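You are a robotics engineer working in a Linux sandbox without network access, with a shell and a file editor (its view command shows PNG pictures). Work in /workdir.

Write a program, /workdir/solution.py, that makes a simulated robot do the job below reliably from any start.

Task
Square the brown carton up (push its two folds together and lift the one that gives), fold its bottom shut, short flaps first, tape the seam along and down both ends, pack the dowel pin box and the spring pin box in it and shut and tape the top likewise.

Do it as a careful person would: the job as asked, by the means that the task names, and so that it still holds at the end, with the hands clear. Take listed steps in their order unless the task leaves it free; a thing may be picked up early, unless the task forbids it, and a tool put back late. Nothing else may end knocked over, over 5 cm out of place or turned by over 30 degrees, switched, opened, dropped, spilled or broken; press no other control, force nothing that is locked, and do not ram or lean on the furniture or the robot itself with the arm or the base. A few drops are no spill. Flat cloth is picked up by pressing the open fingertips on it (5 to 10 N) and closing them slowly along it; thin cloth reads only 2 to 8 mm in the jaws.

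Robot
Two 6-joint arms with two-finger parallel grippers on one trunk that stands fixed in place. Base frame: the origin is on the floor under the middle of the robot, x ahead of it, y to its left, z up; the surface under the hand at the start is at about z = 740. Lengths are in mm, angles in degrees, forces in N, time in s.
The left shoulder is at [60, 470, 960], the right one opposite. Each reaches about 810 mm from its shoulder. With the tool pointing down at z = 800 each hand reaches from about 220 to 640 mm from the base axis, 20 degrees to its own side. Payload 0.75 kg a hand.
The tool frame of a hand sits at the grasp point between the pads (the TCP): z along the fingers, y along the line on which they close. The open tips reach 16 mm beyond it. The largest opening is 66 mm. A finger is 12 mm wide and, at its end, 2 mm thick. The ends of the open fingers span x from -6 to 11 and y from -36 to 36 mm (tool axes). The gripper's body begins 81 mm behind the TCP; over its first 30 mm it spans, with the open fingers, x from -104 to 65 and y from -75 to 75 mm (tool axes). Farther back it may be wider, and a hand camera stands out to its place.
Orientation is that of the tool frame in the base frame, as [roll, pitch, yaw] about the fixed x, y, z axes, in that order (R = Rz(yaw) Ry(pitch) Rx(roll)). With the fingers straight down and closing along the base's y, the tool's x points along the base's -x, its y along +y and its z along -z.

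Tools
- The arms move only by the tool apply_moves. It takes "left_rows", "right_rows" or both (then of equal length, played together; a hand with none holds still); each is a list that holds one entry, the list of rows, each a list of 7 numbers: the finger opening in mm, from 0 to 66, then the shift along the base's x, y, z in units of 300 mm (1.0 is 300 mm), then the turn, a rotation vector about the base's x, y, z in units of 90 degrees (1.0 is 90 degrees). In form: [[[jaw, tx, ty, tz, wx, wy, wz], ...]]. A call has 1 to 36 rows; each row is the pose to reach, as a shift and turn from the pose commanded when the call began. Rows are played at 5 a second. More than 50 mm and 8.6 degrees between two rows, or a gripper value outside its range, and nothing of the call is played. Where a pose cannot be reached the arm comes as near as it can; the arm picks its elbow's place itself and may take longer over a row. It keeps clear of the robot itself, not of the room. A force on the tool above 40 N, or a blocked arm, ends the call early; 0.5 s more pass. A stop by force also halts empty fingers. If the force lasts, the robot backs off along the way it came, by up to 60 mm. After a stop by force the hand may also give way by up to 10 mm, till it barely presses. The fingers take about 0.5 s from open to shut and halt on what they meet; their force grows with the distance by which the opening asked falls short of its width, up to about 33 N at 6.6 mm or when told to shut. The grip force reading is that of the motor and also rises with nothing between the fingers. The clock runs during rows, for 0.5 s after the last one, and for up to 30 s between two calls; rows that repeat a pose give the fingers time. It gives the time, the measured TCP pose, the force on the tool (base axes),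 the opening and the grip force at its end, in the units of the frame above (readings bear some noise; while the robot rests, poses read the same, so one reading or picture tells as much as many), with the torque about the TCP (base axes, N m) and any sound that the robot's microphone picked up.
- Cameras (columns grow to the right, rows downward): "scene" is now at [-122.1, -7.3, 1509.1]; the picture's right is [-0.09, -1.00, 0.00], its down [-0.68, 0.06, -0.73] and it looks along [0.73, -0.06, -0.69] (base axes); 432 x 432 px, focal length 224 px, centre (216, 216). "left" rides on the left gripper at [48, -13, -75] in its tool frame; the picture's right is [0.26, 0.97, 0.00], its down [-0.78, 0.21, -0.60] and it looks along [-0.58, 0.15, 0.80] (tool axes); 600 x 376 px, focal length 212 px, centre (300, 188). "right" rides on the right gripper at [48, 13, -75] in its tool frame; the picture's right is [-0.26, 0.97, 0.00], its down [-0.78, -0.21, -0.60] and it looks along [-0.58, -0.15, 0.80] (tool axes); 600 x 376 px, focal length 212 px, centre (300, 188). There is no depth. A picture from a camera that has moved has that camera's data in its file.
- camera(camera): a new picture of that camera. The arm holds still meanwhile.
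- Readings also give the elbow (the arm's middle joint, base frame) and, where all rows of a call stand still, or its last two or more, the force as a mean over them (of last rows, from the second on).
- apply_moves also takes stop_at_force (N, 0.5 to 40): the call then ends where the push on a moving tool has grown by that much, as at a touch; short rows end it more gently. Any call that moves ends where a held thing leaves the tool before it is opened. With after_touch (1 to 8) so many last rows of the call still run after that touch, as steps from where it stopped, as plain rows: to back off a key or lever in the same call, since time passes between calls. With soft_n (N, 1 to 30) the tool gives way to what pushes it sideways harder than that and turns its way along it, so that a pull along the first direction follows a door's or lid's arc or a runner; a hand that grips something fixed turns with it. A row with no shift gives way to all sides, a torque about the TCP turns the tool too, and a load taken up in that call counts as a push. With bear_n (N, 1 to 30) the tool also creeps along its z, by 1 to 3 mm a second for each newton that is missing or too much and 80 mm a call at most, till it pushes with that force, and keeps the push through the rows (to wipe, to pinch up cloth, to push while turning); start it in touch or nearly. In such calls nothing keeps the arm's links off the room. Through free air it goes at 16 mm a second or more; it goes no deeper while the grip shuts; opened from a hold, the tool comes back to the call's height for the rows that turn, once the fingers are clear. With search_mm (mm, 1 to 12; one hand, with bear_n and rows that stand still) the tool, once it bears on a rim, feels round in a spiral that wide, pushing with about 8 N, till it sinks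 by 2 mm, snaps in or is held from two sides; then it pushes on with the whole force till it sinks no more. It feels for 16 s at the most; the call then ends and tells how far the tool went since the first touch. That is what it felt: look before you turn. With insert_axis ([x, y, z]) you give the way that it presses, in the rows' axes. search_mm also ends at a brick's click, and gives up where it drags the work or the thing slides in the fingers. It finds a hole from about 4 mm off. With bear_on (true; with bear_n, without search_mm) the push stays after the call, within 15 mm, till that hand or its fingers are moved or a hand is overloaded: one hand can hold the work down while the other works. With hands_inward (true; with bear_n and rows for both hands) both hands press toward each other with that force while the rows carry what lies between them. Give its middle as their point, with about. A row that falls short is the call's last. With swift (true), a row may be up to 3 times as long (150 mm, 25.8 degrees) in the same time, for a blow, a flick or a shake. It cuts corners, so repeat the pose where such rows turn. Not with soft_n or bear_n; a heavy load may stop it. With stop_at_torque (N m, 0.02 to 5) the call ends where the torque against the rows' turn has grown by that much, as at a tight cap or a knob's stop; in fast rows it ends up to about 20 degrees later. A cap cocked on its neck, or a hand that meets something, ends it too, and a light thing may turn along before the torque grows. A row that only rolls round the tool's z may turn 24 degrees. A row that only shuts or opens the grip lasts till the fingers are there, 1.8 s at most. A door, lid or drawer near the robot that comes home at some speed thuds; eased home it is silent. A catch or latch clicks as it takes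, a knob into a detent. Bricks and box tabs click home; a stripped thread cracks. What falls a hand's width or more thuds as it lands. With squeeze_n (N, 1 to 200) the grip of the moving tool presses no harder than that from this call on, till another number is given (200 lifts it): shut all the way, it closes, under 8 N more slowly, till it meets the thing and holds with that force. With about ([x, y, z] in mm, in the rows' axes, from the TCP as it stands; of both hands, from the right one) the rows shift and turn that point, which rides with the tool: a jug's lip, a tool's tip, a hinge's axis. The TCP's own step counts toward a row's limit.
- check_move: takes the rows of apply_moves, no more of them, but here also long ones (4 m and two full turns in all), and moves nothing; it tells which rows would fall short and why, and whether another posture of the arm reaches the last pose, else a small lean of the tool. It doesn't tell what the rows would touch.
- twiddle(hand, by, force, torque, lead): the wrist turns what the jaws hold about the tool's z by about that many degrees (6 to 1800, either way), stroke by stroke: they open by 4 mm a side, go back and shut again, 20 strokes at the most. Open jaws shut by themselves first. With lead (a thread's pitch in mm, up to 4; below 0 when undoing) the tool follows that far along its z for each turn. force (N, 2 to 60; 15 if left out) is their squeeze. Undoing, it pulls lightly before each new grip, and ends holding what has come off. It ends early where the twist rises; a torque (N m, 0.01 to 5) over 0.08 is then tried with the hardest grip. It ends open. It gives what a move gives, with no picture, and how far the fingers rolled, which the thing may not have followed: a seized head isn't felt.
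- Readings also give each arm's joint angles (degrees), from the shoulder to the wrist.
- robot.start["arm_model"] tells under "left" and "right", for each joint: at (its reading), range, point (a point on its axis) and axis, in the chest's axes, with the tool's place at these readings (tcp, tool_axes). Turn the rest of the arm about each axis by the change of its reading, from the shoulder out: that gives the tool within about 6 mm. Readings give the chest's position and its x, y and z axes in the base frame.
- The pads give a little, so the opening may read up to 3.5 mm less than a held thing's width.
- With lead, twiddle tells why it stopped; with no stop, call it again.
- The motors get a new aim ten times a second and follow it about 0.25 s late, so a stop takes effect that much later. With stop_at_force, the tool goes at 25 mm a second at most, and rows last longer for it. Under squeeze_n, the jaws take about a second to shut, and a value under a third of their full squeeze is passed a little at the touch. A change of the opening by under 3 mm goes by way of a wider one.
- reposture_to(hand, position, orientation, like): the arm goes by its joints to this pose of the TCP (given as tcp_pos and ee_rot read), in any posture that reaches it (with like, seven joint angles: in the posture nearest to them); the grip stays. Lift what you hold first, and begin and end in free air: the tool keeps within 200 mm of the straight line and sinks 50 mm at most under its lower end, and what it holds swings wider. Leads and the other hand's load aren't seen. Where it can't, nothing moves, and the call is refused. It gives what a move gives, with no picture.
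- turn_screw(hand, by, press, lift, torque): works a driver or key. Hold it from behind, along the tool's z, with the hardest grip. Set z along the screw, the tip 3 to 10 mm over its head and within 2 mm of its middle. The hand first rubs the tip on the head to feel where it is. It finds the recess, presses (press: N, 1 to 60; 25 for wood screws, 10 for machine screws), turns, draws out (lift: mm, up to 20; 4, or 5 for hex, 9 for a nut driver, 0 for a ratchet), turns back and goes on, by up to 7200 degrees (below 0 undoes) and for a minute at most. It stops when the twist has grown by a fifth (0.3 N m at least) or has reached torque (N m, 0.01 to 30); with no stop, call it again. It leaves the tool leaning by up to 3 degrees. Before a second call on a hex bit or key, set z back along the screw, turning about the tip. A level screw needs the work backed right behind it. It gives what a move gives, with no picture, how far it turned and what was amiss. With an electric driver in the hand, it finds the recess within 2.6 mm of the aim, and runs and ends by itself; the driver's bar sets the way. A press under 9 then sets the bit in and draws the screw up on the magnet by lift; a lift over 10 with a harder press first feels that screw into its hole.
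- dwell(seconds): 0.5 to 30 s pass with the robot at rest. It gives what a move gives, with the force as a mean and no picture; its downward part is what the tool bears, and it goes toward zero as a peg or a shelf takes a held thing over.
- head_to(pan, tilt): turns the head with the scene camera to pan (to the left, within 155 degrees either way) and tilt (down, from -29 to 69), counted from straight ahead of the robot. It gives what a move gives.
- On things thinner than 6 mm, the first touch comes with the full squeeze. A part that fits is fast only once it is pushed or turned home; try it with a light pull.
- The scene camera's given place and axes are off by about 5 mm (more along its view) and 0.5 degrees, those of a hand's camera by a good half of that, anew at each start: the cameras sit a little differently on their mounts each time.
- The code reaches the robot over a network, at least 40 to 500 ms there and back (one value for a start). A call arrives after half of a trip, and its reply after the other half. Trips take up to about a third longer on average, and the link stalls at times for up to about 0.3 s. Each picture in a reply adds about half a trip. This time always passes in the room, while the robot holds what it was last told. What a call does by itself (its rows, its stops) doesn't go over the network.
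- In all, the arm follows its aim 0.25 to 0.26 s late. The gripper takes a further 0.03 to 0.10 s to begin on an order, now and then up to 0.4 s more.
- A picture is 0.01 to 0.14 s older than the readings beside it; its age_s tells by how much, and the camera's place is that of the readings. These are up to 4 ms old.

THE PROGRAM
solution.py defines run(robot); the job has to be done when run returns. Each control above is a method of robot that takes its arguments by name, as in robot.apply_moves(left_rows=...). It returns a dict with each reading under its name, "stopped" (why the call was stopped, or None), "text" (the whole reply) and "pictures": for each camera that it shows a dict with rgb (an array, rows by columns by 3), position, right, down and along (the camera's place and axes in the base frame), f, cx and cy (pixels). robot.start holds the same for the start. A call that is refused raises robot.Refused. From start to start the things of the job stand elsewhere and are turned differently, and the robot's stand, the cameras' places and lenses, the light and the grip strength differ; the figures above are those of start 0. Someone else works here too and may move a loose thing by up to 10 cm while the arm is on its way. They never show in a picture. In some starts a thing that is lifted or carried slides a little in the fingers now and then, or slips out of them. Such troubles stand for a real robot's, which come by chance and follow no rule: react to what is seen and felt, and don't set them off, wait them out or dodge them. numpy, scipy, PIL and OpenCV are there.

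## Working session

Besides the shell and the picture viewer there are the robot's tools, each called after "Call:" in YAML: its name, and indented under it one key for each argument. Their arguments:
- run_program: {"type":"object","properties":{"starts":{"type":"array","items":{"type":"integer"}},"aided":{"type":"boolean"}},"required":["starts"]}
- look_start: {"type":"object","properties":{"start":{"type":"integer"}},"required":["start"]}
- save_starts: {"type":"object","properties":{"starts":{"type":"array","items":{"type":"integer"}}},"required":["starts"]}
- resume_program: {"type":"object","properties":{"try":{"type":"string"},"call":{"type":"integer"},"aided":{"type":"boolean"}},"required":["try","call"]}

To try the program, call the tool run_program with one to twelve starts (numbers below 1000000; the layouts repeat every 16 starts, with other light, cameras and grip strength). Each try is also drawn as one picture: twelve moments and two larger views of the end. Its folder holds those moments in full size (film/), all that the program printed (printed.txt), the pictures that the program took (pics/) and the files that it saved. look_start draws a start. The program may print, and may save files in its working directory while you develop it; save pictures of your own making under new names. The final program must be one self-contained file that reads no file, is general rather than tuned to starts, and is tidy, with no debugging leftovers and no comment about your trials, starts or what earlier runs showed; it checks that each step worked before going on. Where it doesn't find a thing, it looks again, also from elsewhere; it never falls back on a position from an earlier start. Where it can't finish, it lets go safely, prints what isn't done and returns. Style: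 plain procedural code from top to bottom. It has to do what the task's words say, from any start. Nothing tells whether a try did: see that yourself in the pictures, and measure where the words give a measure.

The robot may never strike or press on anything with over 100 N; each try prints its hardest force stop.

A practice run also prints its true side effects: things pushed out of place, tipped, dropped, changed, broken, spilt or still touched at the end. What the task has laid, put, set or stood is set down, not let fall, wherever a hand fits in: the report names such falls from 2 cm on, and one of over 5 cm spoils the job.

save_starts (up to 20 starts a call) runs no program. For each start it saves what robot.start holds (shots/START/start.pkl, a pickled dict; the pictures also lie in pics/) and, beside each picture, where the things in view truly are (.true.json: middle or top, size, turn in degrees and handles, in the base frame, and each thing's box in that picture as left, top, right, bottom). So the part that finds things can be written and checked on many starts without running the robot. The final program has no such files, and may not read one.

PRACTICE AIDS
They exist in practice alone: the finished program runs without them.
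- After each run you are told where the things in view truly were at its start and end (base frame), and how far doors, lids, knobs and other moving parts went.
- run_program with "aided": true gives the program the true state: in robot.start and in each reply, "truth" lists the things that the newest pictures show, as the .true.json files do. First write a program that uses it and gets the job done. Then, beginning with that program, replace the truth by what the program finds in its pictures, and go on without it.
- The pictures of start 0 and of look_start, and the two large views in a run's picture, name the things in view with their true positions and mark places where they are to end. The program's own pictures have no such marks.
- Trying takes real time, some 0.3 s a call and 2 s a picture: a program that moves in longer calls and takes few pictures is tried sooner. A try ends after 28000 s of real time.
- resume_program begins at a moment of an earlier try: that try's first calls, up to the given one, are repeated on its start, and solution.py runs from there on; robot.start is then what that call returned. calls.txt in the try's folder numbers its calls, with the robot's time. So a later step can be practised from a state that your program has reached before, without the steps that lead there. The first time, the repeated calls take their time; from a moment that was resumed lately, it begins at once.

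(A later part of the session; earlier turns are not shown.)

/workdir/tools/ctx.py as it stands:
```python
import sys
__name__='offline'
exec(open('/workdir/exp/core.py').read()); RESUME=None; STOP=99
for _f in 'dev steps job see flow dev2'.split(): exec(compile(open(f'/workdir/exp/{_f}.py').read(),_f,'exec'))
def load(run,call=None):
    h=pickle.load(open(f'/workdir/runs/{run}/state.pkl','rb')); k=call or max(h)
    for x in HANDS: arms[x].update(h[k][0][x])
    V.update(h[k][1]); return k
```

```bash
cd /workdir && sed -n 431,830p exp/job.py
```

```text
    go("right", (10, -30, lean))
    far = [(26, -62, lean), (56, -42, 25), (50, -24, 25)] if spread else [(22, -50, lean), (48, -20, lean)]
    for hand, way in (("left", near), ("right", far)):
        go(hand, *way, (46, -6, 22), step=6)
        go(hand, (43, 15, 20), (42, 35, 20), force=5)
        go(hand, (41, 52, 20), (40, 70, 20), force=9)
        go(hand, (40, 92, 20), force=16 if hand == "left" else 12)
    call("dwell", seconds=2)
    move(**flap_routes(long_flap_pose, pose, [(44, 55, 20), (110, 10, 15)]), step=12, pushes={h: 0 * Z for h in HANDS})
    park()


def spread_short_flaps(pose):
    routes = flap_routes(short_flap_pose, pose, [(58, 32, 8), (52, 5, 8), (52, -20, 5), (52, -45, 5)])
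    begin_at(routes, 66, 1000)
    move(**routes, step=6)
    call("dwell", seconds=2)
    move(**flap_routes(short_flap_pose, pose, [(52, -20, 5), (55, 5, 8), (110, 5, 12)]), step=10)
    park()


def spread_long_flaps(pose):
    """Bend the long flaps outward, the near one far, so that a hand fits into the carton."""
    outward = [(np.interp(fold, [-30, 5, 25], [50, 56, 62]), fold, 5, np.interp(fold, [-60, 5], [0.35, 0.7]))
               for fold in (25, 5, -10, -20, -32, -45, -58, -70, -85, -100, -112)]
    inward = [*outward[8:0:-2], (90, 5, 5, 0.7)]
    routes, returns = (flap_routes(long_flap_pose, pose, way, [(r, max(fold, -45), 5) for r, fold, *_ in way])
                       for way in (outward, inward))
    begin_at(routes, 0, 1000)
    move(**routes, step=6)
    st('spread'); cs() #d
    call("dwell", seconds=3)
    move(**returns, step=8)
    park()


# ---------------------------------------------------------------- tape

GUN_LOAD = 0.5, vec(55, -5, 55)
GUN_HOLD = vec(130, 19, 135), frame(vec(sin(46), 0, -cos(46)), -Y).T


def gun_pose(carton, along, height, pitch, aside=0, hold=GUN_HOLD):
    """The left hand's pose that has the roller at a place of the seam's frame, the handle leading and raised by pitch.

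    A low handle also points a little to the left, so that a push on the roller keeps the gun against its stop in the hand."""
    t = carton[1][:, 0]
    left = np.cross(Z, t)
    gun = np.column_stack([-cos(pitch) * t - sin(pitch) * Z, cos(pitch) * Z - sin(pitch) * t, left])
    R = rz(np.interp(pitch, [10, 50], [6, 0])) @ gun @ hold[1].T
    return carton[0] + along * t + aside * left + (TOP + height) * Z - R @ hold[0], R


def bar_pose(carton, aside, height, along=22, lean=58):
    """The right hand's shut fingers laid across the seam."""
    t = carton[1][:, 0]
    left = np.cross(Z, t)
    d = left * sin(lean) - Z * cos(lean)
    pose = fingertips(carton[0] + along * t + aside * left + (TOP + height) * Z, d, np.cross(t, d))
    return reachable("right", pose, need=14, most=16)


def taping_place(up):
    """Where both hands reach the whole seam best."""
    return stance(315, 8, 43, up) if up < 0 else stance(325, 10, 47, up)


def handle_pose(gun, tilt=0):
    return gun[0] + gun[1] @ vec(50, 0, -7), gun[1] @ frame(vec(sin(tilt), 0, -cos(tilt)), -Y)


def within_roll(gun, route):
    """The gun's pose, turned about the grip as little as the wrist's range asks for a route."""
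    for yaw in range(0, 25, 2):
        turned = gun[0] + gun[1] @ (50 * X - 50 * heading(yaw)), gun[1] @ rz(yaw)
        if room("left", route(turned)) > 2:
            break
    return turned


def take_gun(gun):
    """Lift the gun with a light grip, so that it swings against its stop in the hand, then grip it hard."""
    def grip_on(pose):
        return handle_pose(within_roll(pose, lambda g: [raised(handle_pose(g, 20), z) for z in (0, 130)]), 20)

    grip = grip_on(gun)
    jaws(60, wait=0)
    come_over({"left": grip})
    move([raised(grip, 80), raised(grip, 45)])
    settle("left")
    grip = grip_on(closer_look("left", find_gun, gun, 360))
    move([raised(grip, 35), grip], step=10)
    settle("left", tolerance=3, tries=1)
    jaws(0, wait=5)
    st('gun',['left']) #d
    if not holds("left", 22, 4):
        raise Trouble("the fingers did not get the tape gun's handle")
    arms["left"]["load"] = GUN_LOAD
    move(raised(grip, 130), step=10, hold=5, squeeze_n=18)
    move(reachable("left", raised(grip, 330), need=30), step=15, hold=3, squeeze_n=200)
    print('   lifted',reading('left','opening'),reading('left','grip_force'),hang_true()) #d
    repose("left", arms["left"]["q"])


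def put_gun(gun):
    def route(g):
        return [reachable("left", raised(handle_pose(g, 25), 280), need=2), raised(handle_pose(g, 25), 90), raised(handle_pose(g, 20), 4)]

    gun = within_roll((gun[0] + vec(-6, 10, 0), gun[1]), route)
    high, near, down = route(gun)
    swing(high)
    move(near, step=15)
    settle("left")
    move(down, step=6, may_stop=True)
    arms["left"]["load"] = NO_LOAD
    jaws(0, wait=1, loose=True)
    jaws(50)
    move(raised(handle_pose(gun, 10), 120))
    park("left")


def relay_gun(gun, rest, blocks):
    """Lift a fallen gun by the end of its handle so that it hangs, and lay it down on its side plate.

    Where the hand has no room at that end, drag the gun into the open by the middle of its handle."""
    def route(at, side, tilt, last_tilt):
        closing = side * unit(np.cross(Z, gun[1][:, 0]))
        grip = np.maximum(placed(gun, at * X), (0, -999, TABLE + 18)), frame(turn(closing, side * tilt) @ -Z, closing)
        if at > 0:
            dragged = vec(*placed(rest, at * X)[:2], grip[0][2] + 6), rz(course_of(rest) - course_of(gun)) @ grip[1]
            return [raised(grip, 110), grip, raised(grip, 6)], [raised(grip, 6), (between(grip, dragged, 0.5)[0] + 3 * Z, grip[1]), dragged]
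        across = closing @ gun[1]
        on_edge = abs(across[2]) > abs(across[1])
        R = rest[1] @ frame(ry(last_tilt) @ -Z, np.sign(-across[2] if on_edge else across[1]) * Y)
        laying = [(placed(rest, vec(np.interp(lean, [55, 85], [nose, 250]), 0, -29) + ry(-lean) @ vec(30 * sin(lean), 0, 282)), R)
                  for lean in range(0, 91, 10)]
        if on_edge:
            laying[-1] = raised(laying[-1], 15)[0], turn(rest[1][:, 0], -48) @ R
        high = raised(laying[0], 45)
        return [raised(grip, 70), grip, (vec(*gun[0][:2], TABLE + 330), grip[1])], [(high[0], turn(rest[1][:, 1], 35) @ R), high, *laying]

    def worth(lifting, laying):
        free = min(clearance(pose, HAND_SHAPE, blocks) for pose in lifting[:2])
        return min(room("left", lifting), room("left", laying), 8) + min(free, 15) + 10 * (len(laying) > 3)

    nose = 470 - rest[0][0]
    ways = product((-34, 45), (1, -1), (0, 20, -20, 35, -35), (-15, -25, 0))
    lifting, laying = max((route(*way) for way in ways), key=lambda r: worth(*r))
    print('   relay',len(laying),round(worth(lifting,laying)),I(solve('left',*lifting[1])),I(solve('left',*laying[1]))) #d
    jaws(60, wait=0)
    come_over({"left": lifting[0]})
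    move(lifting[0])
    settle("left")
    move(lifting[1], step=8)
    jaws(0, wait=5)
    if not holds("left", 28, 11):
        raise Trouble("the fingers did not get the fallen tape gun")
    try:
        move(lifting[2], step=10, hold=4)
        st('hang'+gtruth(),['left']) #d
        swing(laying[0])
    finally:
        if holds("left", 28, 11):
            move(laying, step=10, turn_step=4, may_stop=True)
    st('laid'+gtruth(),['left']) #d
    jaws(54, wait=4, loose=True)
    shift(-70 * laying[-1][1][:, 2], step=10)
    park("left")


def hold_flaps(carton):
    """Press one long flap down with the left hand, and lay the right hand's fingers across both in its stead."""
    def flap(radius, fold):
        return long_flap_pose("left", carton, radius, fold, 35)

    jaws(0, 0, wait=0)
    approach({"left": flap(70, 10), "right": bar_pose(carton, -30, 100)}, height=carton[0][2] + 130)
    move(flap(46, 20), step=10)
    settle(*HANDS)
    move([flap(42, 45), flap(41, 65)], step=5, pushes={"left": -6 * Z})
    move(flap(40, 92), step=5, pushes={"left": -15 * Z})
    move(right=bar_pose(carton, 14, 55), step=15)
    settle("right")
    move(right=bar_pose(carton, 16, 0), step=6, pushes={"right": -5 * Z})
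    press(-5 * Z, -16 * Z)
    move([flap(44, 55), flap(90, 10)], step=12, pushes={"left": 0 * Z})
    st('bar',['right']); cs() #d
    park("left")


def tape_seam(carton):
    """Lay one strip up the near end, along the seam and down the far end, and cut it."""
    t = carton[1][:, 0]
    axes = np.array([t, np.cross(Z, t), Z])
    trim, seen_holds, now = np.zeros(3), [GUN_HOLD, GUN_HOLD], [60]

    def hold(pitch):
        return between(*seen_holds, np.interp(pitch, [10, 78], [0, 1]))

    def roll(*way, step=6, turn_step=2):
        now[0] = way[-1][2]
        poses = [gun_pose(carton, s + trim[0], z + trim[2], pitch, trim[1] + sum(aside), hold(pitch)) for s, z, pitch, *aside in way]
        if not move(poses, step=step, turn_step=turn_step, may_stop=True):
            if not holds("left", 22, 6):
                raise Trouble("the tape gun slipped from the hand")
            move(poses[-1], step=4, turn_step=2, may_stop=True)
        gs(carton,str(way[-1])+'b'+I(behind()),hold(now[0])) #d

    def behind():
        """How far the roller stays behind its goal, along the seam, aside and upward."""
        (p, R), (p_felt, R_felt) = goal_of("left"), felt("left")
        return axes @ (p - p_felt + (R - R_felt) @ hold(now[0])[0])

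    def lean_on(axis, wanted, *place, tries=3):
        """Move the goal till the roller bears on the carton with the wanted give."""
        for _ in range(tries):
            roll(place, step=5)
            error = wanted - behind()[axis]
            if abs(error) < (3, 0, 1.5)[axis]:
                return
            trim[axis] += np.clip(error, -10, 10)

    roll((0, 110, 60, 200), (40, 80, 30, 100), (90, 45, 10, 25), step=25, turn_step=5)
    seen_holds[:] = [see_held_gun(GUN_HOLD)] * 2
    roll((20, 85, 45, 60), (-115, 60, 78, 25), step=25, turn_step=5)
    seen_holds[1] = see_held_gun(seen_holds[0])
    roll((-148, 35, 78), (-148, 0, 84), (-140, -56, 94, -4), step=15, turn_step=4)
    roll((-112, -54, 94, -4))
    lean_on(0, 21, -86, -46, 94, -4)
    for height in range(-2, 48, 8):
        roll((-86, height, 94, -4), step=4)
        if behind()[0] < 10:
            break
    roll((-82, 8, 86, -2), (-76, -8, 78))
    lean_on(2, -19, -70, -8, 78)
    trim[0], state["heard"] = 0, ""
    roll((-35, -8, 78), step=5)
    press(right=0 * Z, rows=2)
    move(right=[bar_pose(carton, *w) for w in ((15, 22, 30), (-50, 35, 30), (-50, 30, -75), (-38, 10, -76))], step=20)
    move(right=bar_pose(carton, -38, -4, -76), step=6)
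    press(right=-16 * Z)
    st('hold',['right']); cs() #d
    for along, pitch in ((-15, 68), (5, 54), (25, 38), (45, 22), (62, 8)):
        lean_on(2, np.interp(pitch, [10, 50], [-17.5, -19]), along, -8, pitch, tries=1)
    for along in range(76, 180, 8):
        roll((along, -8, 4), step=4)
        if behind()[2] > -7:
            break
    trim[0] = along - 124
    roll((124, -12, 3))
    lean_on(0, -15, 102, -12, 3, tries=2)
    state["strip torn"] = "snap" in state["heard"]
    roll((102, -42, 3), step=4)
    roll((110, -42, 20), (114, -44, 40), (114, -44, 78), step=5, turn_step=3)
    roll((140, -40, 75), (160, 20, 65), (100, 110, 60, 200), step=20, turn_step=5)
    press(right=0 * Z, rows=2)
    move(right=[bar_pose(carton, -38, 15, -76), bar_pose(carton, -70, 70, -76)], step=15)
    park("right")


# ---------------------------------------------------------------- packing

HAND_SHAPE = np.array([[x, y, -72] for x in (-20, 20) for y in range(-78, 79, 26)]
                      + [[x, y, z] for x, z in ((65, -70), (65, -95), (-70, -95), (-120, -95), (-120, -140)) for y in (-28, 28)]
                      + [[x, y, z] for x in (-38, 38) for y in (-38, 38) for z in (-125, -165, -205)], float)
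FINGER_SHAPE = np.array([[x, y, z] for x, y, z in product((-8, 8), (-38, 38), (16, -5))], float)
BOX_LOAD, BOX_GRIP = (0.2, 10 * Z), 22
BOX_OUTLINE = np.array([[x, y, -15] for x in (-55, -27, 0, 27, 55) for y in (-22.5, 0, 22.5)], float)


def clearance(pose, shape, blocks):
    """The least distance of a shape's points from blocks, each given by its pose and two corners."""
    points = pose[0] + shape @ pose[1].T
    least = 99
    for (p, R), low, high in blocks:
        local = (points - p) @ R
        beyond = np.maximum(np.array(low) - local, local - high)
        least = min(least, (np.linalg.norm(np.maximum(beyond, 0), axis=1) + np.minimum(beyond.max(1), 0)).min())
    return least


def gun_blocks(gun):
    return [(gun, (-55, -15, -30), (80, 15, 15)), (gun, (75, -30, -30), (190, 88, 30)), (gun, (190, -45, -30), (252, 30, 30))]


def box_block(box):
    return box, (-55, -22.5, -34), (55, 22.5, 0)


def open_carton_blocks(carton):
    return [(carton, (-104, -74, -60), (104, 74, 60)), (carton, (-100, -94, 85), (100, 135, 122)),
            (carton, (-124, -70, 85), (124, 70, 118)), (carton, (-112, -84, 60), (112, 110, 85))]


def rake_pose(hand, box):
    """Fingertips on a box's top, leaning as far as the reach asks; on a very far box, off its middle."""
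    back = (SHOULDER[hand] - box[0]) * [1, 1, 0]
    beyond = max(np.linalg.norm(back) - 700, 0)
    spot = placed(box, np.clip(2 * beyond * unit(back) @ box[1], (-36, -8, 0), (36, 8, 0)))
    return raised(reachable(hand, fingertips(spot + 25 * Z, -Z, np.cross(back, Z)), need=6 - min(beyond / 5, 2), most=50), -25)


def box_grip(hand, top, back, lean=0):
    """Fingers astride a box, the hand's bulky side toward back."""
    return reachable(hand, fingertips(top + 4 * back - BOX_GRIP * Z, turn(back, lean) @ -Z, np.cross(Z, back)), need=5, most=12)


def plan_fetch(box, blocks):
    """Which hand takes a box, with which side, and from where it can; the worth of that plan comes first."""
    best = (-np.inf,)
    spots = [box[0]] + [vec(x, y, BOX_TOP) for x in range(455, 560, 15) for y in range(-270, 271, 20)]
    rakes = {h: rake_pose(h, box) for h in HANDS}
    for hand, spot in product(HANDS, spots):
        way = np.linalg.norm(spot - box[0])
        far = [np.linalg.norm((p - SHOULDER[hand])[:2]) for p in (box[0], spot)]
        if far[1] > (565 if way else 580) or way > 250 or -way < best[0] or slack(solve(hand, *rakes[hand])) < 0:
            continue
        for back in (box[1][:, 0], -box[1][:, 0]):
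            grip = box_grip(hand, spot, back)
            if slack(solve(hand, *grip)) < 4:
                continue
            free = [clearance(grip, HAND_SHAPE, blocks), clearance(grip, FINGER_SHAPE, blocks) + 8]
            if way:
                for t in np.linspace(0.2, 1, 5):
                    free += [clearance((box[0] + t * (spot - box[0]), box[1]), BOX_OUTLINE, blocks) + 8,
                             clearance((rakes[hand][0] + t * (spot - box[0]), rakes[hand][1]), HAND_SHAPE, blocks) + 8]
                free = np.array(free) - 12
            worth = 3 * min(*free, 20) + 12 * min(*free, 8) - 96 - way - 60 * (way > 0) - max(far[0] - 715, 0)
            if worth > best[0]:
                best = worth, hand, spot, back, min(free)
    return best


def rake(hand, box, end):
    """Press the fingertips on a box's top and draw it to a place."""
    first = rake_pose(hand, box)
    R = first[1] @ ry(max(np.degrees(np.arccos(-first[1][2, 2])) - 30, 0))
    last = fingertips(placed(first, 16 * Z) + 1.1 * (end - box[0]), R[:, 2], R[:, 1])
    jaws(**{hand: 18}, wait=0)
    come_over({hand: first})
    move(**{hand: [raised(first, 40), raised(first, 5)]}, step=20)
    move(**{hand: raised(first, -2)}, step=6)
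    press(**{hand: -9 * Z})
    move(**{hand: raised(last, -2)}, step=10)
    press(**{hand: 0 * Z}, rows=2)
    shift(**{hand: 40 * Z + lag(hand) * [-1, -1, 0]}, step=10)
    park(hand)


def take_box(hand, box, back, find):
    """Grip a box across and lift it; the pose in which it was gripped."""
    grip = box_grip(hand, box[0], back)
    jaws(**{hand: 66}, wait=0)
    come_over({hand: grip}, height=1000)
    move(**{hand: [reachable(hand, raised(grip, 120)), raised(grip, 75), raised(grip, 42)]})
    settle(hand)
    box = closer_look(hand, find, box, 180)
    grip = box_grip(hand, box[0], box[1][:, 0] * np.sign(box[1][:, 0] @ back))
    move(**{hand: [raised(grip, 36), grip]}, step=8)
    settle(hand, tolerance=3, tries=1)
    jaws(**{hand: 0}, wait=4)
    st('shut',[hand]) #d
    if not holds(hand, 45, 5):
        raise Trouble("the fingers did not get the box")
    arms[hand]["load"] = BOX_LOAD
    return grip


def release_box(hand, above):
    arms[hand]["load"] = NO_LOAD
    jaws(**{hand: 50}, wait=3)
    move(**{hand: above}, step=12)
    park(hand)


def put_box_back(hand, grip):
    move(**{hand: hover(hand, goal_of(hand), height=1000)}, step=15)
    swing(**{hand: hover(hand, grip, height=1000)})
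    move(**{hand: [raised(grip, 60), grip]}, step=10, may_stop=True)
    release_box(hand, raised(grip, 60))


def stow_box(hand, grip, carton, slot, final):
    """Set the held box down across the carton's floor, so far (final) into its left (1) or right (-1) half."""
    a = carton[1][:, 0]
    top = vec(*carton[0][:2], placed(grip, 16 * Z)[2] + BOX_GRIP + 12)

    def over(offset, height):
        return raised(box_grip(hand, top + slot * offset * a, np.cross(Z, a), -8 * slot), height)

    move(**{hand: [raised(grip, 60), hover(hand, grip, height=1000)]}, step=15)
    swing(**{hand: hover(hand, over(30, 0), height=1000)})
    move(**{hand: reachable(hand, over(30, 130), need=5)}, step=15)
    settle(hand)
    for offset, height in ((31, 70), (34, 35), (34, 12), (final, 5), (final, -2)):
        move(**{hand: over(offset, height)}, step=8)
        if height<20: st(str(height),[hand]) #d
        if height - lag(hand)[2] > max(height + 14, 24):
            raise Trouble("the box did not go down into the carton")
    release_box(hand, reachable(hand, over(final, 130), need=5))
```

```bash
cd /workdir && cat exp/see.py
```

```text
# ---------------------------------------------------------------- pictures

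PLATE = np.array([[[173, -700, 835], [0, 1400, 0], [-500, 0, 0]]], float)
TABLE_SPOTS = np.array([[x, y, TABLE] for x in range(290, 660, 20) for y in range(-420, 300, 20)], float)


def view_of(picture, camera="scene"):
    """A picture with its camera's geometry, and with its colours measured against those of the grey table."""
    eye, axes = vec(*picture["position"]), np.array([picture[k] for k in ("right", "down", "along")], float).T
    centre = vec(picture["cx"], picture["cy"]) - 0.5
    if camera == "scene":
        centre += state["picture shift"]
    else:
        (p, R), (p_read, R_read) = felt(camera), pose_of(camera)
        eye, axes = p + R @ R_read.T @ (eye - p_read), R @ R_read.T @ axes
    lens = np.array([[picture["f"], 0, centre[0]], [0, picture["f"], centre[1]], [0, 0, 1]])
    view = {"eye": eye, "matrix": lens @ np.linalg.inv(axes), "f": picture["f"], "rgb": picture["rgb"].astype(np.float32),
            "close": camera != "scene"}
    smooth = cv2.GaussianBlur(view["rgb"], (0, 0), 0.5) + 6
    spots = project(view, TABLE_SPOTS[in_picture(view, TABLE_SPOTS)])
    colours = np.log(np.r_[np.column_stack([sample(smooth[..., k], spots) for k in range(3)]), [smooth.mean((0, 1))]] + 1e-3)
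    tints = np.hypot(*np.diff(colours).T)
    greys = colours[tints <= max(0.25, tints.min())]
    view["tint"] = smooth / np.exp(np.median(greys - greys[:, 1:2], 0) + np.median(greys[:, 1])).astype(np.float32)
    view["red"], view["yellow"] = -np.diff(np.log(view["tint"])).transpose(2, 0, 1)
    view["light"] = np.log(view["rgb"].mean(2) + 10)
    return view


def look(camera="scene"):
    return view_of(call("camera", camera=camera)["pictures"][camera], camera)


def project(view, points):
    seen = (points - view["eye"]) @ view["matrix"].T
    return seen[..., :2] / np.maximum(seen[..., 2:], 1)


def in_picture(view, points):
    pixels = project(view, points)
    ahead = (points - view["eye"]) @ view["matrix"][2] > 1
    return ahead & (pixels > 0).all(-1) & (pixels < view["rgb"].shape[1::-1]).all(-1)


def rays_of(view, pixels):
    return np.concatenate([pixels, np.ones_like(pixels[..., :1])], -1) @ np.linalg.inv(view["matrix"]).T


def at_height(view, pixels, height):
    rays = rays_of(view, pixels)
    return view["eye"] + rays * (view["eye"][2] - height) / np.maximum(-rays[..., 2:], 1e-3)


def all_pixels(view):
    return np.indices(view["rgb"].shape[:2])[::-1].transpose(1, 2, 0).astype(float)


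def sample(image, pixels):
    return map_coordinates(image, [pixels[..., 1], pixels[..., 0]], order=1)


def mesh(pixels, margin, spacing):
    """A slanting grid of places in a picture that covers these ones."""
    slant = rz(14)[:2, :2]
    low, high = (pixels @ slant).min(0) - margin, (pixels @ slant).max(0) + margin
    return np.stack(np.meshgrid(*[np.arange(a, b, spacing) for a, b in zip(low, high)]), -1) @ slant.T


def cover(view, pixels, points, softness=1):
    """How much of each place in the picture lies within the convex outline of these points."""
    hull = cv2.convexHull(project(view, points).astype(np.float32))[:, 0]
    edges = np.roll(hull, -1, 0) - hull
    normals = edges[:, ::-1] * [1, -1] / (np.hypot(*edges.T)[:, None] + 1e-6)
    return np.clip(0.5 - (pixels @ normals.T - (hull * normals).sum(1)).max(-1) / softness, 0, 1)


def placed(pose, points):
    return pose[0] + points @ pose[1].T


def evidence(strength, least, most, blur=0.15):
    """From -1 to 1, whether a colour is there; at its borders the level is half its strength."""
    level = np.clip(cv2.dilate(strength, np.ones((5, 5))) / 2, least, most)
    return np.clip((strength - level) / blur, -1, 1)


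def blobs(view, mask, height, low, high):
    """The middles of a mask's patches that lie between two corners of the table, the largest first."""
    places = at_height(view, all_pixels(view), height)
    mask = mask & (places[..., :2] > low).all(-1) & (places[..., :2] < high).all(-1)
    count, labels = cv2.connectedComponents(mask.astype(np.uint8))
    sizes = np.bincount(labels[mask], minlength=count)
    return [places[labels == k].mean(0) for k in np.argsort(-sizes)[:4] if sizes[k] > 8]


def climb(worth, start, spread, rounds=14, crowd=32):
    """The parameters of the highest worth near a start, found by a shrinking crowd of guesses."""
    random = np.random.default_rng(0)
    mean, spread = np.array(start, float), np.array(spread, float)
    shape, weights = np.eye(len(mean)), np.log(crowd // 4 + 1) - np.log(np.arange(1, crowd // 4 + 1))
    weights /= weights.sum()
    for _ in range(rounds):
        moves = random.standard_normal((crowd // 2, len(mean))) @ np.linalg.cholesky(shape).T
        moves = np.r_[moves, -moves]
        best = moves[np.argsort([-worth(mean + spread * m) for m in moves])[:len(weights)]]
        mean = mean + spread * (weights @ best)
        shape = 0.55 * shape + 0.45 * (best.T * weights) @ best
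    return mean


def scan(worth, guess, index, values):
    return max((np.r_[guess[:index], value, guess[index + 1:]] for value in values), key=worth)


# ---------------------------------------------------------------- finding the carton

def carton_facets(guess, lying, sealed):
    """Walls and flaps, each as a corner and two edges.

    A guess holds x, y, course, the angle between the walls, and how far the flaps of the end that is up (or toward
    the robot) are folded in: the left, near, right and far one, as they stand at a course of 90 degrees."""
    a, wall = heading(guess[2]), max(guess[3], 2)
    c = np.cross(Z, a) if lying else Z
    centre = vec(*guess[:2], TABLE + 3.5 + 70 * sin(wall) if lying else HEIGHTS[1 if sealed else -1])
    slant = heading(wall)
    facets = []
    for fold, (middle, along, half, high) in zip(guess[4:], ((100 * X, slant, 70, SHORT_HINGE), (70 * slant, -X, 100, HALF_HIGH),
                                                             (-100 * X, -slant, 70, SHORT_HINGE), (-70 * slant, X, 100, HALF_HIGH))):
        out = vec(along[1], -along[0], 0)
        corner, edge = middle + 3 * out - (half + 3) * along, (2 * half + 6) * along
        facets += [(corner - high * Z, edge, 2 * high * Z),
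                   (corner + high * Z + 2 * along, edge - 4 * along, FLAP * (cos(fold) * Z - sin(fold) * out)),
                   (corner - high * Z, edge, -FLAP * (out if sealed else Z))]
    return np.array(facets) @ np.array([a, np.cross(c, a), c]) + [centre, 0 * X, 0 * X]


def facet_seen(view, rays, facets):
    """For each ray (a column), the number from 1 of the nearest facet that it meets, or 0."""
    spans = (facets - [view["eye"], 0 * X, 0 * X]).transpose(0, 2, 1) + 1e-6 * np.eye(3)
    near, s, t = (np.linalg.inv(spans).transpose(1, 0, 2).reshape(-1, 3).astype(np.float32) @ rays).reshape(3, len(facets), -1)
    near *= (np.minimum(s, t) >= 0) & (np.maximum(s, t) <= near)
    return np.concatenate([np.full_like(near[:1], 1e-9), near]).argmax(0)


def tan_of(view):
    """The evidence of brown card, which pales in glare; the stronger colours of tape roll and box count for neither side."""
    warm = view["red"] + view["yellow"]
    glare = np.clip((view["rgb"][..., 1] - 195) / 55, 0, 1)
    tan = evidence(np.maximum(warm, np.minimum(warm * (1 + 2.5 * glare), 0.5)), 0.17, 0.36)
    tan = np.maximum(tan, np.minimum(4 * glare - 1.5, 0.5))
    return tan * np.clip((1.45 - warm) / 0.3, 0, 1) * (view["red"] < 0.7)


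def carton_measure(view, shape, guess, margin, spacing, shading, edging):
    """A measure of how well a shape's outline, its edges and the shading of its faces match the picture near a guess."""
    facets = shape(guess)
    pixels = mesh(project(view, np.r_[facets[:, 0], facets.sum(1), facets[:, :2].sum(1), facets[:, ::2].sum(1)]), margin, spacing)
    rays = rays_of(view, pixels).reshape(-1, 3).T.astype(np.float32)
    tan, light = sample(tan_of(view), pixels), sample(view["light"], pixels)
    slope = cv2.GaussianBlur(cv2.dilate(np.hypot(*np.gradient(view["light"])), np.ones((3, 3), np.uint8)), (0, 0), 1)
    contrasts = [np.abs(np.diff(light, axis=k)) / np.delete(sample(slope, pixels) + 0.06, 0, k) - 0.15 * spacing for k in (0, 1)]
    weight = np.maximum(tan, 0).ravel()
    shade = weight * (light.ravel() - np.average(light.ravel(), weights=weight + 1e-6))

    def measure(trial):
        seen = facet_seen(view, rays, np.r_[shape(trial), PLATE]) % 13
        grid = seen.reshape(tan.shape)
        faces = (np.bincount(seen, shade) ** 2 / (np.bincount(seen, weight) + 5))[1:].sum()
        edges = edging and sum(c[np.diff(grid, axis=k) != 0].sum() for k, c in enumerate(contrasts))
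        return (tan[grid > 0].sum() + shading * faces) * spacing ** 2 + edging * edges

    return measure


def misfit(view, facets):
    """The share of a shape's outline in which the picture disagrees: no card inside it, or card next to it."""
    inside = facet_seen(view, rays_of(view, all_pixels(view)).reshape(-1, 3).T.astype(np.float32), np.r_[facets, PLATE]) % 13 > 0
    inside = inside.reshape(view["light"].shape).astype(np.uint8)
    core, near, wide = cv2.erode(inside, np.ones((3, 3))), cv2.dilate(inside, np.ones((5, 5))), cv2.dilate(inside, np.ones((19, 19)))
    tan = tan_of(view)
    return ((tan[core > 0] < -0.5).sum() + (tan[wide > near] > 0.3).sum()) / (inside.sum() + 1)


def fit_carton(view, lying, sealed, folds, walls, courses):
    """The guess that fits the picture best, with flaps, walls and course likely near these angles; its worth and misfit."""
    def shape(trial):
        return carton_facets(trial, lying, sealed)

    def worth_near(guess, *how):
        measure = carton_measure(view, shape, guess, *how)
        return lambda trial: (measure(trial) - 25 * np.log1p(((trial[4:] - folds) / 14) ** 2).sum()
                              - (len(walls) == 1) * ((trial[3] - walls[0]) / 2) ** 2
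                              - 0.5 * max(np.abs(wrap(trial[2] - np.array(courses), 180)).min() - 25, 0) ** 2)

    card = cv2.morphologyEx((tan_of(view) > 0.2).astype(np.uint8), cv2.MORPH_OPEN, np.ones((5, 5)))
    middles = blobs(view, card > 0, TABLE + 50, (120, -450), (720, 480))
    if not middles:
        return None, -np.inf, 1
    free = np.r_[1, 1, 1, max(walls) > 2, [not lying] * 4]
    starts = [np.r_[middles[0][:2], course, wall, folds] for course in courses for wall in walls]
    rough = worth_near(starts[0], 24, 3, 3, 0)
    guess = max((climb(rough, start, free * (20, 20, 12, 4 * len(walls), 1, 1, 1, 1), 7, 20) for start in starts), key=rough)
    guess = climb(worth_near(guess, 10, 1.8, 3, 0), guess, free * (8, 8, 4, 4, 12, 12, 12, 12), 12)
    fine = worth_near(guess, 7, 1, 1, 2)
    rivals = [guess]
    for step in () if lying else range(-24, 25, 6):
        rival = guess + step * np.r_[unit(guess[:2] - view["eye"][:2]), np.zeros(6)]
        for index in (7, 5, 4, 6):
            rival = scan(fine, rival, index, np.arange(-75, 125, 7) if step == 0 else rival[index] + np.arange(-42, 43, 7))
        rivals.append(rival)
    rivals = sorted(rivals, key=fine)[-2:]
    guess = max((climb(fine, rival, free * (3, 2, 1.2, 1.5, 5, 5, 5, 5), 12) for rival in rivals), key=fine)
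    guess[2:4] = wrap(guess[2] - 65, 180) + 65, max(guess[3], 2)
    return guess, worth_near(guess, 12, 1, 1, 2)(guess), misfit(view, shape(guess))


# ---------------------------------------------------------------- finding the fingers

OPEN_FINGERS = [np.array([[x * (4.5 + 0.22 * d), side * (33 + y * (2 + 0.44 * d)), 16 - d]
                          for x, y, d in product((-1, 1), (0, 1), (0, 62))]) for side in (1, -1)]
FINGERTIPS = np.array([[0, 34, 16], [0, -34, 16]], float)


def find_fingertips(view, empty, pose):
    """Where in the picture the open fingertips hide the flat carton, and how well they match (1 at best)."""
    across = frame(pose[0] - view["eye"], Y)[:, :2]
    scale = view["f"] / np.linalg.norm(pose[0] - view["eye"])
    grid = mesh(project(view, pose[0][None]), 110 * scale, 0.8).reshape(-1, 2)
    (red, tint), (red_before, tint_before) = ([sample(c, grid) for c in (v["rgb"][..., 0], v["rgb"][..., 0] - v["rgb"][..., 2])]
                                              for v in (view, empty))
    kept = np.minimum(red / (red_before + 1), tint / np.maximum(tint_before, 10) + 0.3)
    card = sample(tan_of(empty), grid) > 0.3

    def moved(guess):
        return pose[0] + across @ guess[:2], matrix(np.radians(guess[2:])) @ pose[1]

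    def outline(guess):
        return np.maximum(*[cover(view, pixels, placed(moved(guess), shape)) for shape in OPEN_FINGERS])

    guess = np.zeros(5)
    for radius, spread in ((55, 14), (40, 5), (34, 2)):
        tips = project(view, placed(moved(guess), FINGERTIPS))
        near = card & (np.linalg.norm(grid[:, None] - tips, axis=2).min(1) < radius * scale)
        if near.sum() < 50:
            return tips, 0
        pixels, hidden = grid[near], np.clip((0.55 * np.percentile(kept[near], 75) + 0.07 - kept[near]) / 0.3, -1, 1)
        guess = climb(lambda g: outline(g) @ hidden - ((g[2:] / 4) ** 2).sum(), guess, (spread, spread, 2, 2, 2), 10)
    return project(view, placed(moved(guess), FINGERTIPS)), 2 * outline(guess) @ (hidden > 0) / (outline(guess) + (hidden > 0)).sum()


# ---------------------------------------------------------------- finding the tape gun and the boxes

def cuboid(low, high):
    return np.array(list(product(*zip(low, high))), float)


def drum(x, y, radius, low, high):
    return np.array([[x + radius * cos(a), y + radius * sin(a), z] for a in range(0, 360, 20) for z in (low, high)])


HANDLE, HUB, ROLL = cuboid((-58, -10, -13), (73, 10, 13)), drum(131, 30, 38, 24, 26), drum(131, 30, 54, -24, 24)
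ROLLER = vec(236, -26, 0)
SIDE_PLATE = np.array([[x, y, -28] for x, y in ((62, -14), (60, 42), (163, 42), (248, -24), (240, -35))], float)
TAPE_RUN, ROLLER_END = np.array([[*end, z] for end in ((179, 54), (226, -31)) for z in (-24, 24)], float), drum(236, -26, 11, 24, 25)
BOX, LABEL = cuboid((-55, -22.5, -34), (55, 22.5, 0)), cuboid((-47, -16, 0), (47, 16, 0))


def colour_of(view, name):
    """The evidence of a paint; none either way where the picture is burnt out."""
    r, g, b = view["tint"].transpose(2, 0, 1) / np.clip(view["tint"].max(2), 0.4, 1)
    strength, *levels = {"red": (view["red"] - 0.7 * view["yellow"], 0.2, 0.5), "orange": (view["red"] + view["yellow"] - 0.5, 0.2, 0.5),
                         "blue": (b - r, 0.5, 0.6, 0.1) if view["close"] else (b - r, 0.14, 0.35, 0.1),
                         "yellow": (g - b - 0.85 * np.maximum(r - g, 0), 0.1, 0.15, 0.07)}[name]
    return evidence(strength, *levels) * (view["rgb"].min(2) < 235)


def solids_measure(view, layers, pose, reach, hide=None):
    """How much evidence (in square mm) painted solids cover at a pose near this one, and the most that they could."""
    scale = view["f"] / np.linalg.norm(pose[0] - view["eye"])
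    spacing = max(0.9, scale * reach / 7)
    corners = project(view, placed(pose, np.concatenate([np.concatenate(solids) for _, solids in layers])))
    pixels = mesh(np.clip(corners, 0, view["rgb"].shape[1::-1]), reach * scale, spacing).reshape(-1, 2)
    values = np.array([sample(image, pixels) for image, _ in layers]) * (spacing / scale) ** 2

    def measure(trial):
        covered = np.array([np.max([cover(view, pixels, placed(trial, s), spacing) for s in solids], 0) for _, solids in layers])
        total = (values * (hide(covered, (view["eye"] - trial[0]) @ trial[1]) if hide else covered)).sum(0)
        return total.sum(), np.abs(total).sum()

    return measure


def fit_on_table(view, layers, starts, least, share=0.58, outline=None):
    """The best of these poses once it is fitted to the picture; None if less than least square mm or too small a share agree.

    The first, rough fit goes by the outline's layers if there are such."""
    def moved(pose, change):
        return pose[0] + change[:3], rz(change[3]) @ pose[1]

    def improved(paints, pose, reach, spread, rounds):
        measure = solids_measure(view, paints, pose, reach)
        pose = moved(pose, climb(lambda c: measure(moved(pose, c))[0] - c ** 2 @ (0.2, 0.2, 5, 0.2), np.zeros(4), spread, rounds, 20))
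        return (*measure(pose), pose)

    if not starts:
        return None
    rough = max((improved(outline or layers, pose, 45, (14, 14, 0, 12), 8) for pose in starts), key=lambda fit: 2 * fit[0] - fit[1])
    agreed, most, pose = improved(layers, rough[2], 18, (4, 4, 3 * view["close"], 3), 14)
    FIT[:] = agreed, most #d
    return pose if agreed > max(least, share * most) else None


def find_gun(view, near=None):
    """The pose of the gun's handle on the table, searched near a pose or everywhere."""
    red = colour_of(view, "red")
    layers = [(red, [HANDLE, HUB]), (0.3 * np.maximum(colour_of(view, "orange"), 0), [ROLL])]
    found = near and fit_on_table(view, layers, [near], 2500, 0.7)
    patches = [] if found else blobs(view, red > 0.3, TABLE + 45, (200, -450), (750, 620))
    starts = [(vec(*handle[:2], TABLE + 29), rz(bearing(hub - handle) - 13)) for handle, hub in product(patches, patches)
              if 60 < np.linalg.norm(hub - handle) < 190]
    return found or fit_on_table(view, layers, starts, 2500, 0.7)


def find_fallen_gun(views, near=None):
    """The pose of a gun that rests on the table any way up, as one or more pictures show it."""
    def pose(guess):
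        R = rz(guess[2]) @ ry(guess[3]) @ rx(guess[4])
        return vec(*guess[:2], TABLE - (np.r_[HANDLE, ROLL, SIDE_PLATE, ROLLER_END] @ R[2]).min()), R

    def hide(covered, eye):
        handle, roll, hub, plate = covered * [[1], [1], [eye[2] > 25], [eye[2] < -28]]
        return np.array([handle * (1 - roll), roll * (1 - np.maximum(hub, plate)), hub, plate])

    def improved(guess, reach, spread, rounds):
        measures = [solids_measure(view, layers, pose(guess), reach, hide) for view, layers in zip(views, paints)]
        guess = climb(lambda g: sum(m(pose(g))[0] for m in measures) - 40 * abs(wrap(g[4], 90)), guess, spread, rounds, 20)
        return (*np.sum([m(pose(guess)) for m in measures], 0), guess)

    paints = []
    for view in views:
        red, orange = colour_of(view, "red"), colour_of(view, "orange")
        paints.append([(2 * red, [HANDLE]), (orange, [ROLL]), (red, [HUB]), (-0.3 * orange, [SIDE_PLATE])])
    if near:
        axes = [(near[0], course_of(near))]
    else:
        handles, rolls = (blobs(views[0], mask, TABLE + 45, (150, -450), (750, 620)) for mask in (red > 0.3, (orange > 0.3) & (red < 0)))
        axes = [(handle, bearing(roll - handle)) for handle, roll in product(handles, rolls) if 80 < np.linalg.norm(roll - handle) < 200]
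    fits = [improved(vec(*p[:2], course, 0, rolled), 60, (15, 15, 12, 8, 2), 8) for p, course in axes for rolled in (0, 90, 180, 270)]
    fits = [improved(fit[2], 20, (5, 5, 3, 4, 4), 10) for fit in sorted(fits, key=lambda fit: -fit[0])[:2]]
    agreed, most, guess = max(fits, key=lambda fit: fit[0], default=(0, 1, None))
    FIT[:] = agreed, most #d
    return pose(guess) if agreed > max(5000, 0.3 * most) else None


def find_box(view, colour, near=None, shown=1):
    """The pose of a box's top, searched near a pose or everywhere in the part of the picture that is shown."""
    paint = colour_of(view, colour) * shown
    layers = [(paint, [BOX]), (-1.5 * paint, [LABEL])]
    closed = cv2.morphologyEx(np.pad(paint, 50, constant_values=-1), cv2.MORPH_CLOSE, np.ones((91, 91)))
    filled = view["close"] and [(closed[50:-50, 50:-50], [BOX])]
    found = near and fit_on_table(view, layers, [near], 900, 0.62 if filled else 0.42, filled)
    patches = [] if found else blobs(view, cv2.dilate(paint, np.ones((3, 3))) > 0.3, BOX_TOP - 10, (200, -450), (780, 520))
    return found or fit_on_table(view, layers, [(vec(*p[:2], BOX_TOP), rz(yaw)) for p in patches for yaw in range(0, 180, 45)], 1200)


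def find_packed_box(view, carton, near):
    """The pose of a pale label that shows through the carton's opening."""
    opening = cover(view, all_pixels(view), placed(carton, cuboid((-98, -66, HALF_HIGH), (98, 66, HALF_HIGH))))
    pale = cv2.GaussianBlur(np.log(view["tint"][..., 2]), (0, 0), 0.7)
    floor = sample(pale, project(view, placed(carton, np.array([[x, -62, -50] for x in range(-80, 81, 10)]))))
    return fit_on_table(view, [(evidence(pale - np.percentile(floor, 30), 0.25, 0.45) * opening, [LABEL])], [near], 700)


def find_held_gun(view, hold):
    """Where the roller is and how the gun is turned, in the left tool's axes; None if it is not near the expected hold."""
    p, R = felt("left")

    def held(change):
        G = matrix(np.radians(change[:3])) @ hold[1]
        return change[3:] + G @ (hold[1].T @ hold[0]), G

    def pose(change):
        roller, G = held(change)
        return p + R @ (roller - G @ ROLLER), R @ G

    red, darker = colour_of(view, "red"), cv2.blur(view["light"], (13, 13)) - view["light"]
    orange = np.maximum(colour_of(view, "orange"), -np.clip(1 + 6 * darker, 0, 1))
    layers = [(red, [HUB]), (np.maximum(red, 0), [HANDLE]), (orange, [ROLL, TAPE_RUN]), (np.clip(5 * darker - 1, -1, 3), [ROLLER_END])]
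    change = np.zeros(6)
    for reach, spread, rounds in ((70, (5, 8, 5, 2, 2, 2), 8), (20, (2, 2, 2, 2, 2, 2), 14)):
        measure = solids_measure(view, layers, pose(change), reach)
        change = climb(lambda c: measure(pose(c))[0] - 40 * ((c / (5, 10, 5, 3, 3, 3)) ** 2).sum(), change, spread, rounds, 24)
    agreed, most = measure(pose(change))
    FIT[:] = agreed, most #d
    return held(change) if agreed > 0.55 * most else None


def tape_contrast(view, middles, across):
    """How much deeper in colour, and how much brighter, places along a strip are than the card on both sides."""
    def across_strip(image):
        shifts = np.array([-50, -42, -8, 0, 8, 42, 50])[:, None, None] * across
        values = sample(image, project(view, middles + shifts))
        return values[2:5].mean(0) - np.minimum(values[:2].mean(0), values[5:].mean(0))

    return across_strip(view["red"] + view["yellow"]), across_strip(view["light"])


def outline_of(view, points):
    return cover(view, all_pixels(view), points)
```

```bash
cd /workdir && cat exp/dev2.py && cat tools/vlib.py && ls runs | tail -8 && grep -n -E "box|plan|closer|Trouble" runs/099_start258/log.txt | cut -c1-150 | tail -30
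```

```text
def gtruth():
    g=S.truth.get('red tape gun'); return g and f" C{I(g['centre'])} H{I(g['handles'][0])} y{g['yaw']:.0f} t{g['tilt']}" or ''
def stage(k,name):
    if V.get('stage',0)>k or k>STOP: return False
    V['stage']=k; mark(); print(f'== {k} {name} @{S.call}'); return True
def safe(f):
    def g(*a,**k):
        try: return f(*a,**k)
        except Exception as e: return ''
    return g
def where():
    import traceback; print('    at',' '.join(f'{f.name}:{f.lineno}' for f in traceback.extract_tb(__import__('sys').exc_info()[2])[1:-1]),'call',S.call)
@safe
def vs_truth(g):
    p,R,th=cart(); a=R[:,0]; fl=' '.join(''.join(w[0] for w in n.split()[:2])+f"={t['now']:.0f}" for n,t in sorted(S.truth.items()) if 'flap' in n and abs(t['now'])>1.5 and (t['pivot'][2]>p[2]+20))
    return f'| e{I([*(g[:2]-p[:2]),wrap(g[2]-bearing(a),180)])} z{p[2]:.0f} th{th:.0f} {fl}'
@safe
def gun_vs_truth(g):
    t=true_gun(); return 'e'+I([*(g[0]-t[0])[:2],wrap(course_of(g)-course_of(t))])
@safe
def box_vs_truth(n,b):
    t=true_box(n.split()[0]); return 'e'+I([*(b[0]-t[0])[:2],wrap(course_of(b)-course_of(t),180)]) if b else 'true'+I(t[0])
@safe
def boxes_in():
    c=true_stance(); return [I((true_box(n)[0]-c[0])@c[1][:,:2])+str(S.truth[n+' pin box']['centre'][2]) for n in('dowel','spring')]
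hang_true=safe(hang_true); gs=safe(gs); dbg_carry=safe(dbg_carry)
_look=look
def look(camera='scene'):
    S.tag=getattr(S,'tag',None) or __import__('sys')._getframe(1).f_code.co_name
    if S.tag=='search': S.tag=__import__('sys')._getframe(2).f_code.co_name
    v=_look(camera); S.rec[-1]['stage']=V.get('stage')
    if S.truth and S.rec[-1]['tag'] not in('check_unmoved','calibrate'): call('dwell',seconds=.5); S.rec[-1]['truth']=S.truth
    return v
def mark(): S.hist[S.call]=copy.deepcopy((arms,V,{k:v for k,v in state.items() if k not in('robot','reading')},{k:v for k,v in known.items() if k!='view'},places))
def begin(robot):
    upd(robot.start)
    if RESUME:
        S.call=RESUME[1]; S.hist=pickle.load(open(f'/workdir/{RESUME[0]}/state.pkl','rb')); saved=copy.deepcopy(S.hist[S.call])
        for h in HANDS: arms[h].update(saved[0][h]); arms[h]['load']=arms[h]['load'] if arms[h]['load'][0] else NO_LOAD
        V.update(saved[1]); state.update(saved[2]); known.update(saved[3]); places.update(saved[4])
_run=run
def run(robot):
    S.hist={}; S.reads={}; S.call=0; S.rec=[]; S.truth={}
    if 'left_tcp_pos' not in robot.start: robot.start=robot.dwell(seconds=.5)
    try: _run(robot)
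    except Exception:
        import traceback; print('EXC',' | '.join(f'{f.name}:{f.line[:60]}' for f in traceback.extract_tb(__import__('sys').exc_info()[2])[-3:]),traceback.format_exc().splitlines()[-1])
    finally:
        mark(); pickle.dump(S.rec,open('rec.pkl','wb')); pickle.dump(S.hist,open('state.pkl','wb')); pickle.dump(S.reads,open('reads.pkl','wb'))
import os
os.environ['OMP_NUM_THREADS']=os.environ['OPENBLAS_NUM_THREADS']='1'
exec(open('/workdir/tools/ctx.py').read()); carton_shape=lambda *a:carton_facets(*a)
import time,collections,glob
def recs(*pats):
    global print
    out=[]; p=print; print=lambda *a:None
    for pat in pats:
      for d in sorted(glob.glob(f'/workdir/runs/{pat}*')):
        if not os.path.exists(d+'/rec.pkl'): continue
        for k,r in enumerate(pickle.load(open(d+'/rec.pkl','rb'))):
            S.truth=r['truth']; r.update(run=os.path.basename(d),k=k)
            try: r['cart']=cart()
            except Exception: r['cart']=None
            out.append(r)
    print=p; return out
def enter(e):
    state['reading']=e['last']; state['picture shift']=e.get('shift',np.zeros(2)); S.truth=e['truth']
    for h in HANDS: arms[h]['zero']=e.get('zero',{}).get(h,np.zeros(6))
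    arms['left']['load']=e.get('load',GUN_LOAD if e['tag']=='wait' else (0,np.zeros(3)))
    return view_of(e['pic'],e['cam'])
def true_guess(e):
    p,R,th=e['cart']; lying=abs(R[2,2])<.5; T=e['truth']
    a=R[:,0]*np.sign(R[0,0]+R[1,0]); course=bearing(a)
    c=np.cross(Z,heading(course)) if lying else Z; A=np.column_stack([heading(course),np.cross(c,heading(course)),c])
    d=A.T@R@vec(-cos(th),sin(th),0); d*=np.sign(d[1]); wall=th if lying else bearing(d)
    folds=np.full(4,np.nan); other=[]
    for n,t in T.items():
        if 'flap' in n:
            l=A.T@(vec(*t['pivot'])-p)
            if l[2]>0:
                short=n.split()[0] in('left','right'); folds[(0 if l[0]>0 else 2) if short else (1 if l[1]>0 else 3)]=t['now']
            else: other.append(t['now'])
    sealed=e['tag']=='lying' or (not lying and p[2]<830)
    return np.r_[p[:2],course,wall,folds],lying,sealed
def draw(view,facets,scale=5,img=None,colour=(0,255,255),box=None):
    im=view['rgb'][:,:,::-1].astype(np.uint8) if img is None else img
    pts=project(view,np.r_[facets[:,0],facets.sum(1)]); c=((pts.min(0)+pts.max(0))/2).astype(int); w,h=box or (48,40)
    x0,y0=max(c[0]-w,0),max(c[1]-h,0); im=cv2.resize(im[y0:y0+2*h,x0:x0+2*w],None,fx=scale,fy=scale,interpolation=cv2.INTER_CUBIC)
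    yy,xx=np.mgrid[:im.shape[0],:im.shape[1]]; px=np.stack([(xx+.5)/scale-.5+x0,(yy+.5)/scale-.5+y0],-1).reshape(-1,2)
    L=facet_seen(view,rays_of(view,px).T.astype(np.float32),np.r_[facets,PLATE]).reshape(im.shape[:2])
    E=np.zeros(L.shape,bool); E[1:]|=L[1:]!=L[:-1]; E[:,1:]|=L[:,1:]!=L[:,:-1]; E&=((xx+yy)//2%2==0)
    im[E]=colour; return im
def hulls(view,solids,scale=5,box=(40,30),centre=None,img=None):
    im=view['rgb'][:,:,::-1].astype(np.uint8) if img is None else np.repeat(np.clip(128+127*img,0,255).astype(np.uint8)[...,None],3,2)
    if box:
        pts=project(view,np.concatenate(solids)); c=(((pts.min(0)+pts.max(0))/2) if centre is None else centre).astype(int); x0,y0=max(c[0]-box[0],0),max(c[1]-box[1],0); im=im[y0:y0+2*box[1],x0:x0+2*box[0]]
    else: x0=y0=0
    im=cv2.resize(im,None,fx=scale,fy=scale,interpolation=cv2.INTER_CUBIC if scale>1 else cv2.INTER_AREA)
    for s in solids: cv2.polylines(im,[cv2.convexHull((((project(view,s)-[x0,y0]+.5)*scale-.5)*4).clip(-2e4,2e4).astype(np.int32))],True,(0,255,0),1,cv2.LINE_AA,2)
    return im
def sheet(ims,cols,labels=None,out='/workdir/view/a.png'):
    import sys; sys.path.insert(0,'/workdir/tools'); from mont import mont; mont(ims,cols,1,out,labels)
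__name__='__main__'
098_start260
098_start268
099_start256
099_start258
099_start259
099_start261
099_start262
099_start273
132:   box spr (607,-449,774) e(124,-276,-69)
133:   plan dow left (546,193) 53
134:   closer (4,-3,-6) -1 (2749,3261)
141:== 12 packing the second box @521
142:   box spr (610,-448,774) e(127,-275,-66)
143:   plan spr right (610,-448) 99
144:   closer (0,0,-3) 0 (1797,3673)
146:Trouble while packing the second box: the fingers did not get the box
147:    at pack_box:2123 call 531
149:   box spr (574,-466,774) e(91,-293,-35)
150:   plan spr right (574,-466) 99
151:   closer (-27,46,4) -31 (3202,5430)
152:Trouble while packing the second box: what the hand came for has been moved
153:    at pack_box:2123 take_box:1284 call 546
155:   box spr (573,-466,774) e(90,-293,-35)
156:   plan spr right (573,-466) 99
157:   closer (-26,47,4) -31 (3144,5358)
158:Trouble while packing the second box: what the hand came for has been moved
159:    at pack_box:2123 take_box:1284 call 561
161:   box spr (573,-465,774) e(90,-292,-35)
162:   plan spr right (573,-465) 99
163:   closer (-27,46,4) -31 (3117,5359)
164:Trouble while packing the second box: what the hand came for has been moved
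165:    at pack_box:2123 take_box:1284 call 577
167:   box spr (574,-467,774) e(91,-294,-39)
168:   plan spr right (574,-467) 99
169:   closer (0,0,-3) 0 (3011,5196)
171:Trouble while packing the second box: the fingers did not get the box
172:    at pack_box:2123 call 594
173:Not done: packing the second box, folding the top's short flaps, folding the top's long flaps, taping the top, putting the tape gun back
```

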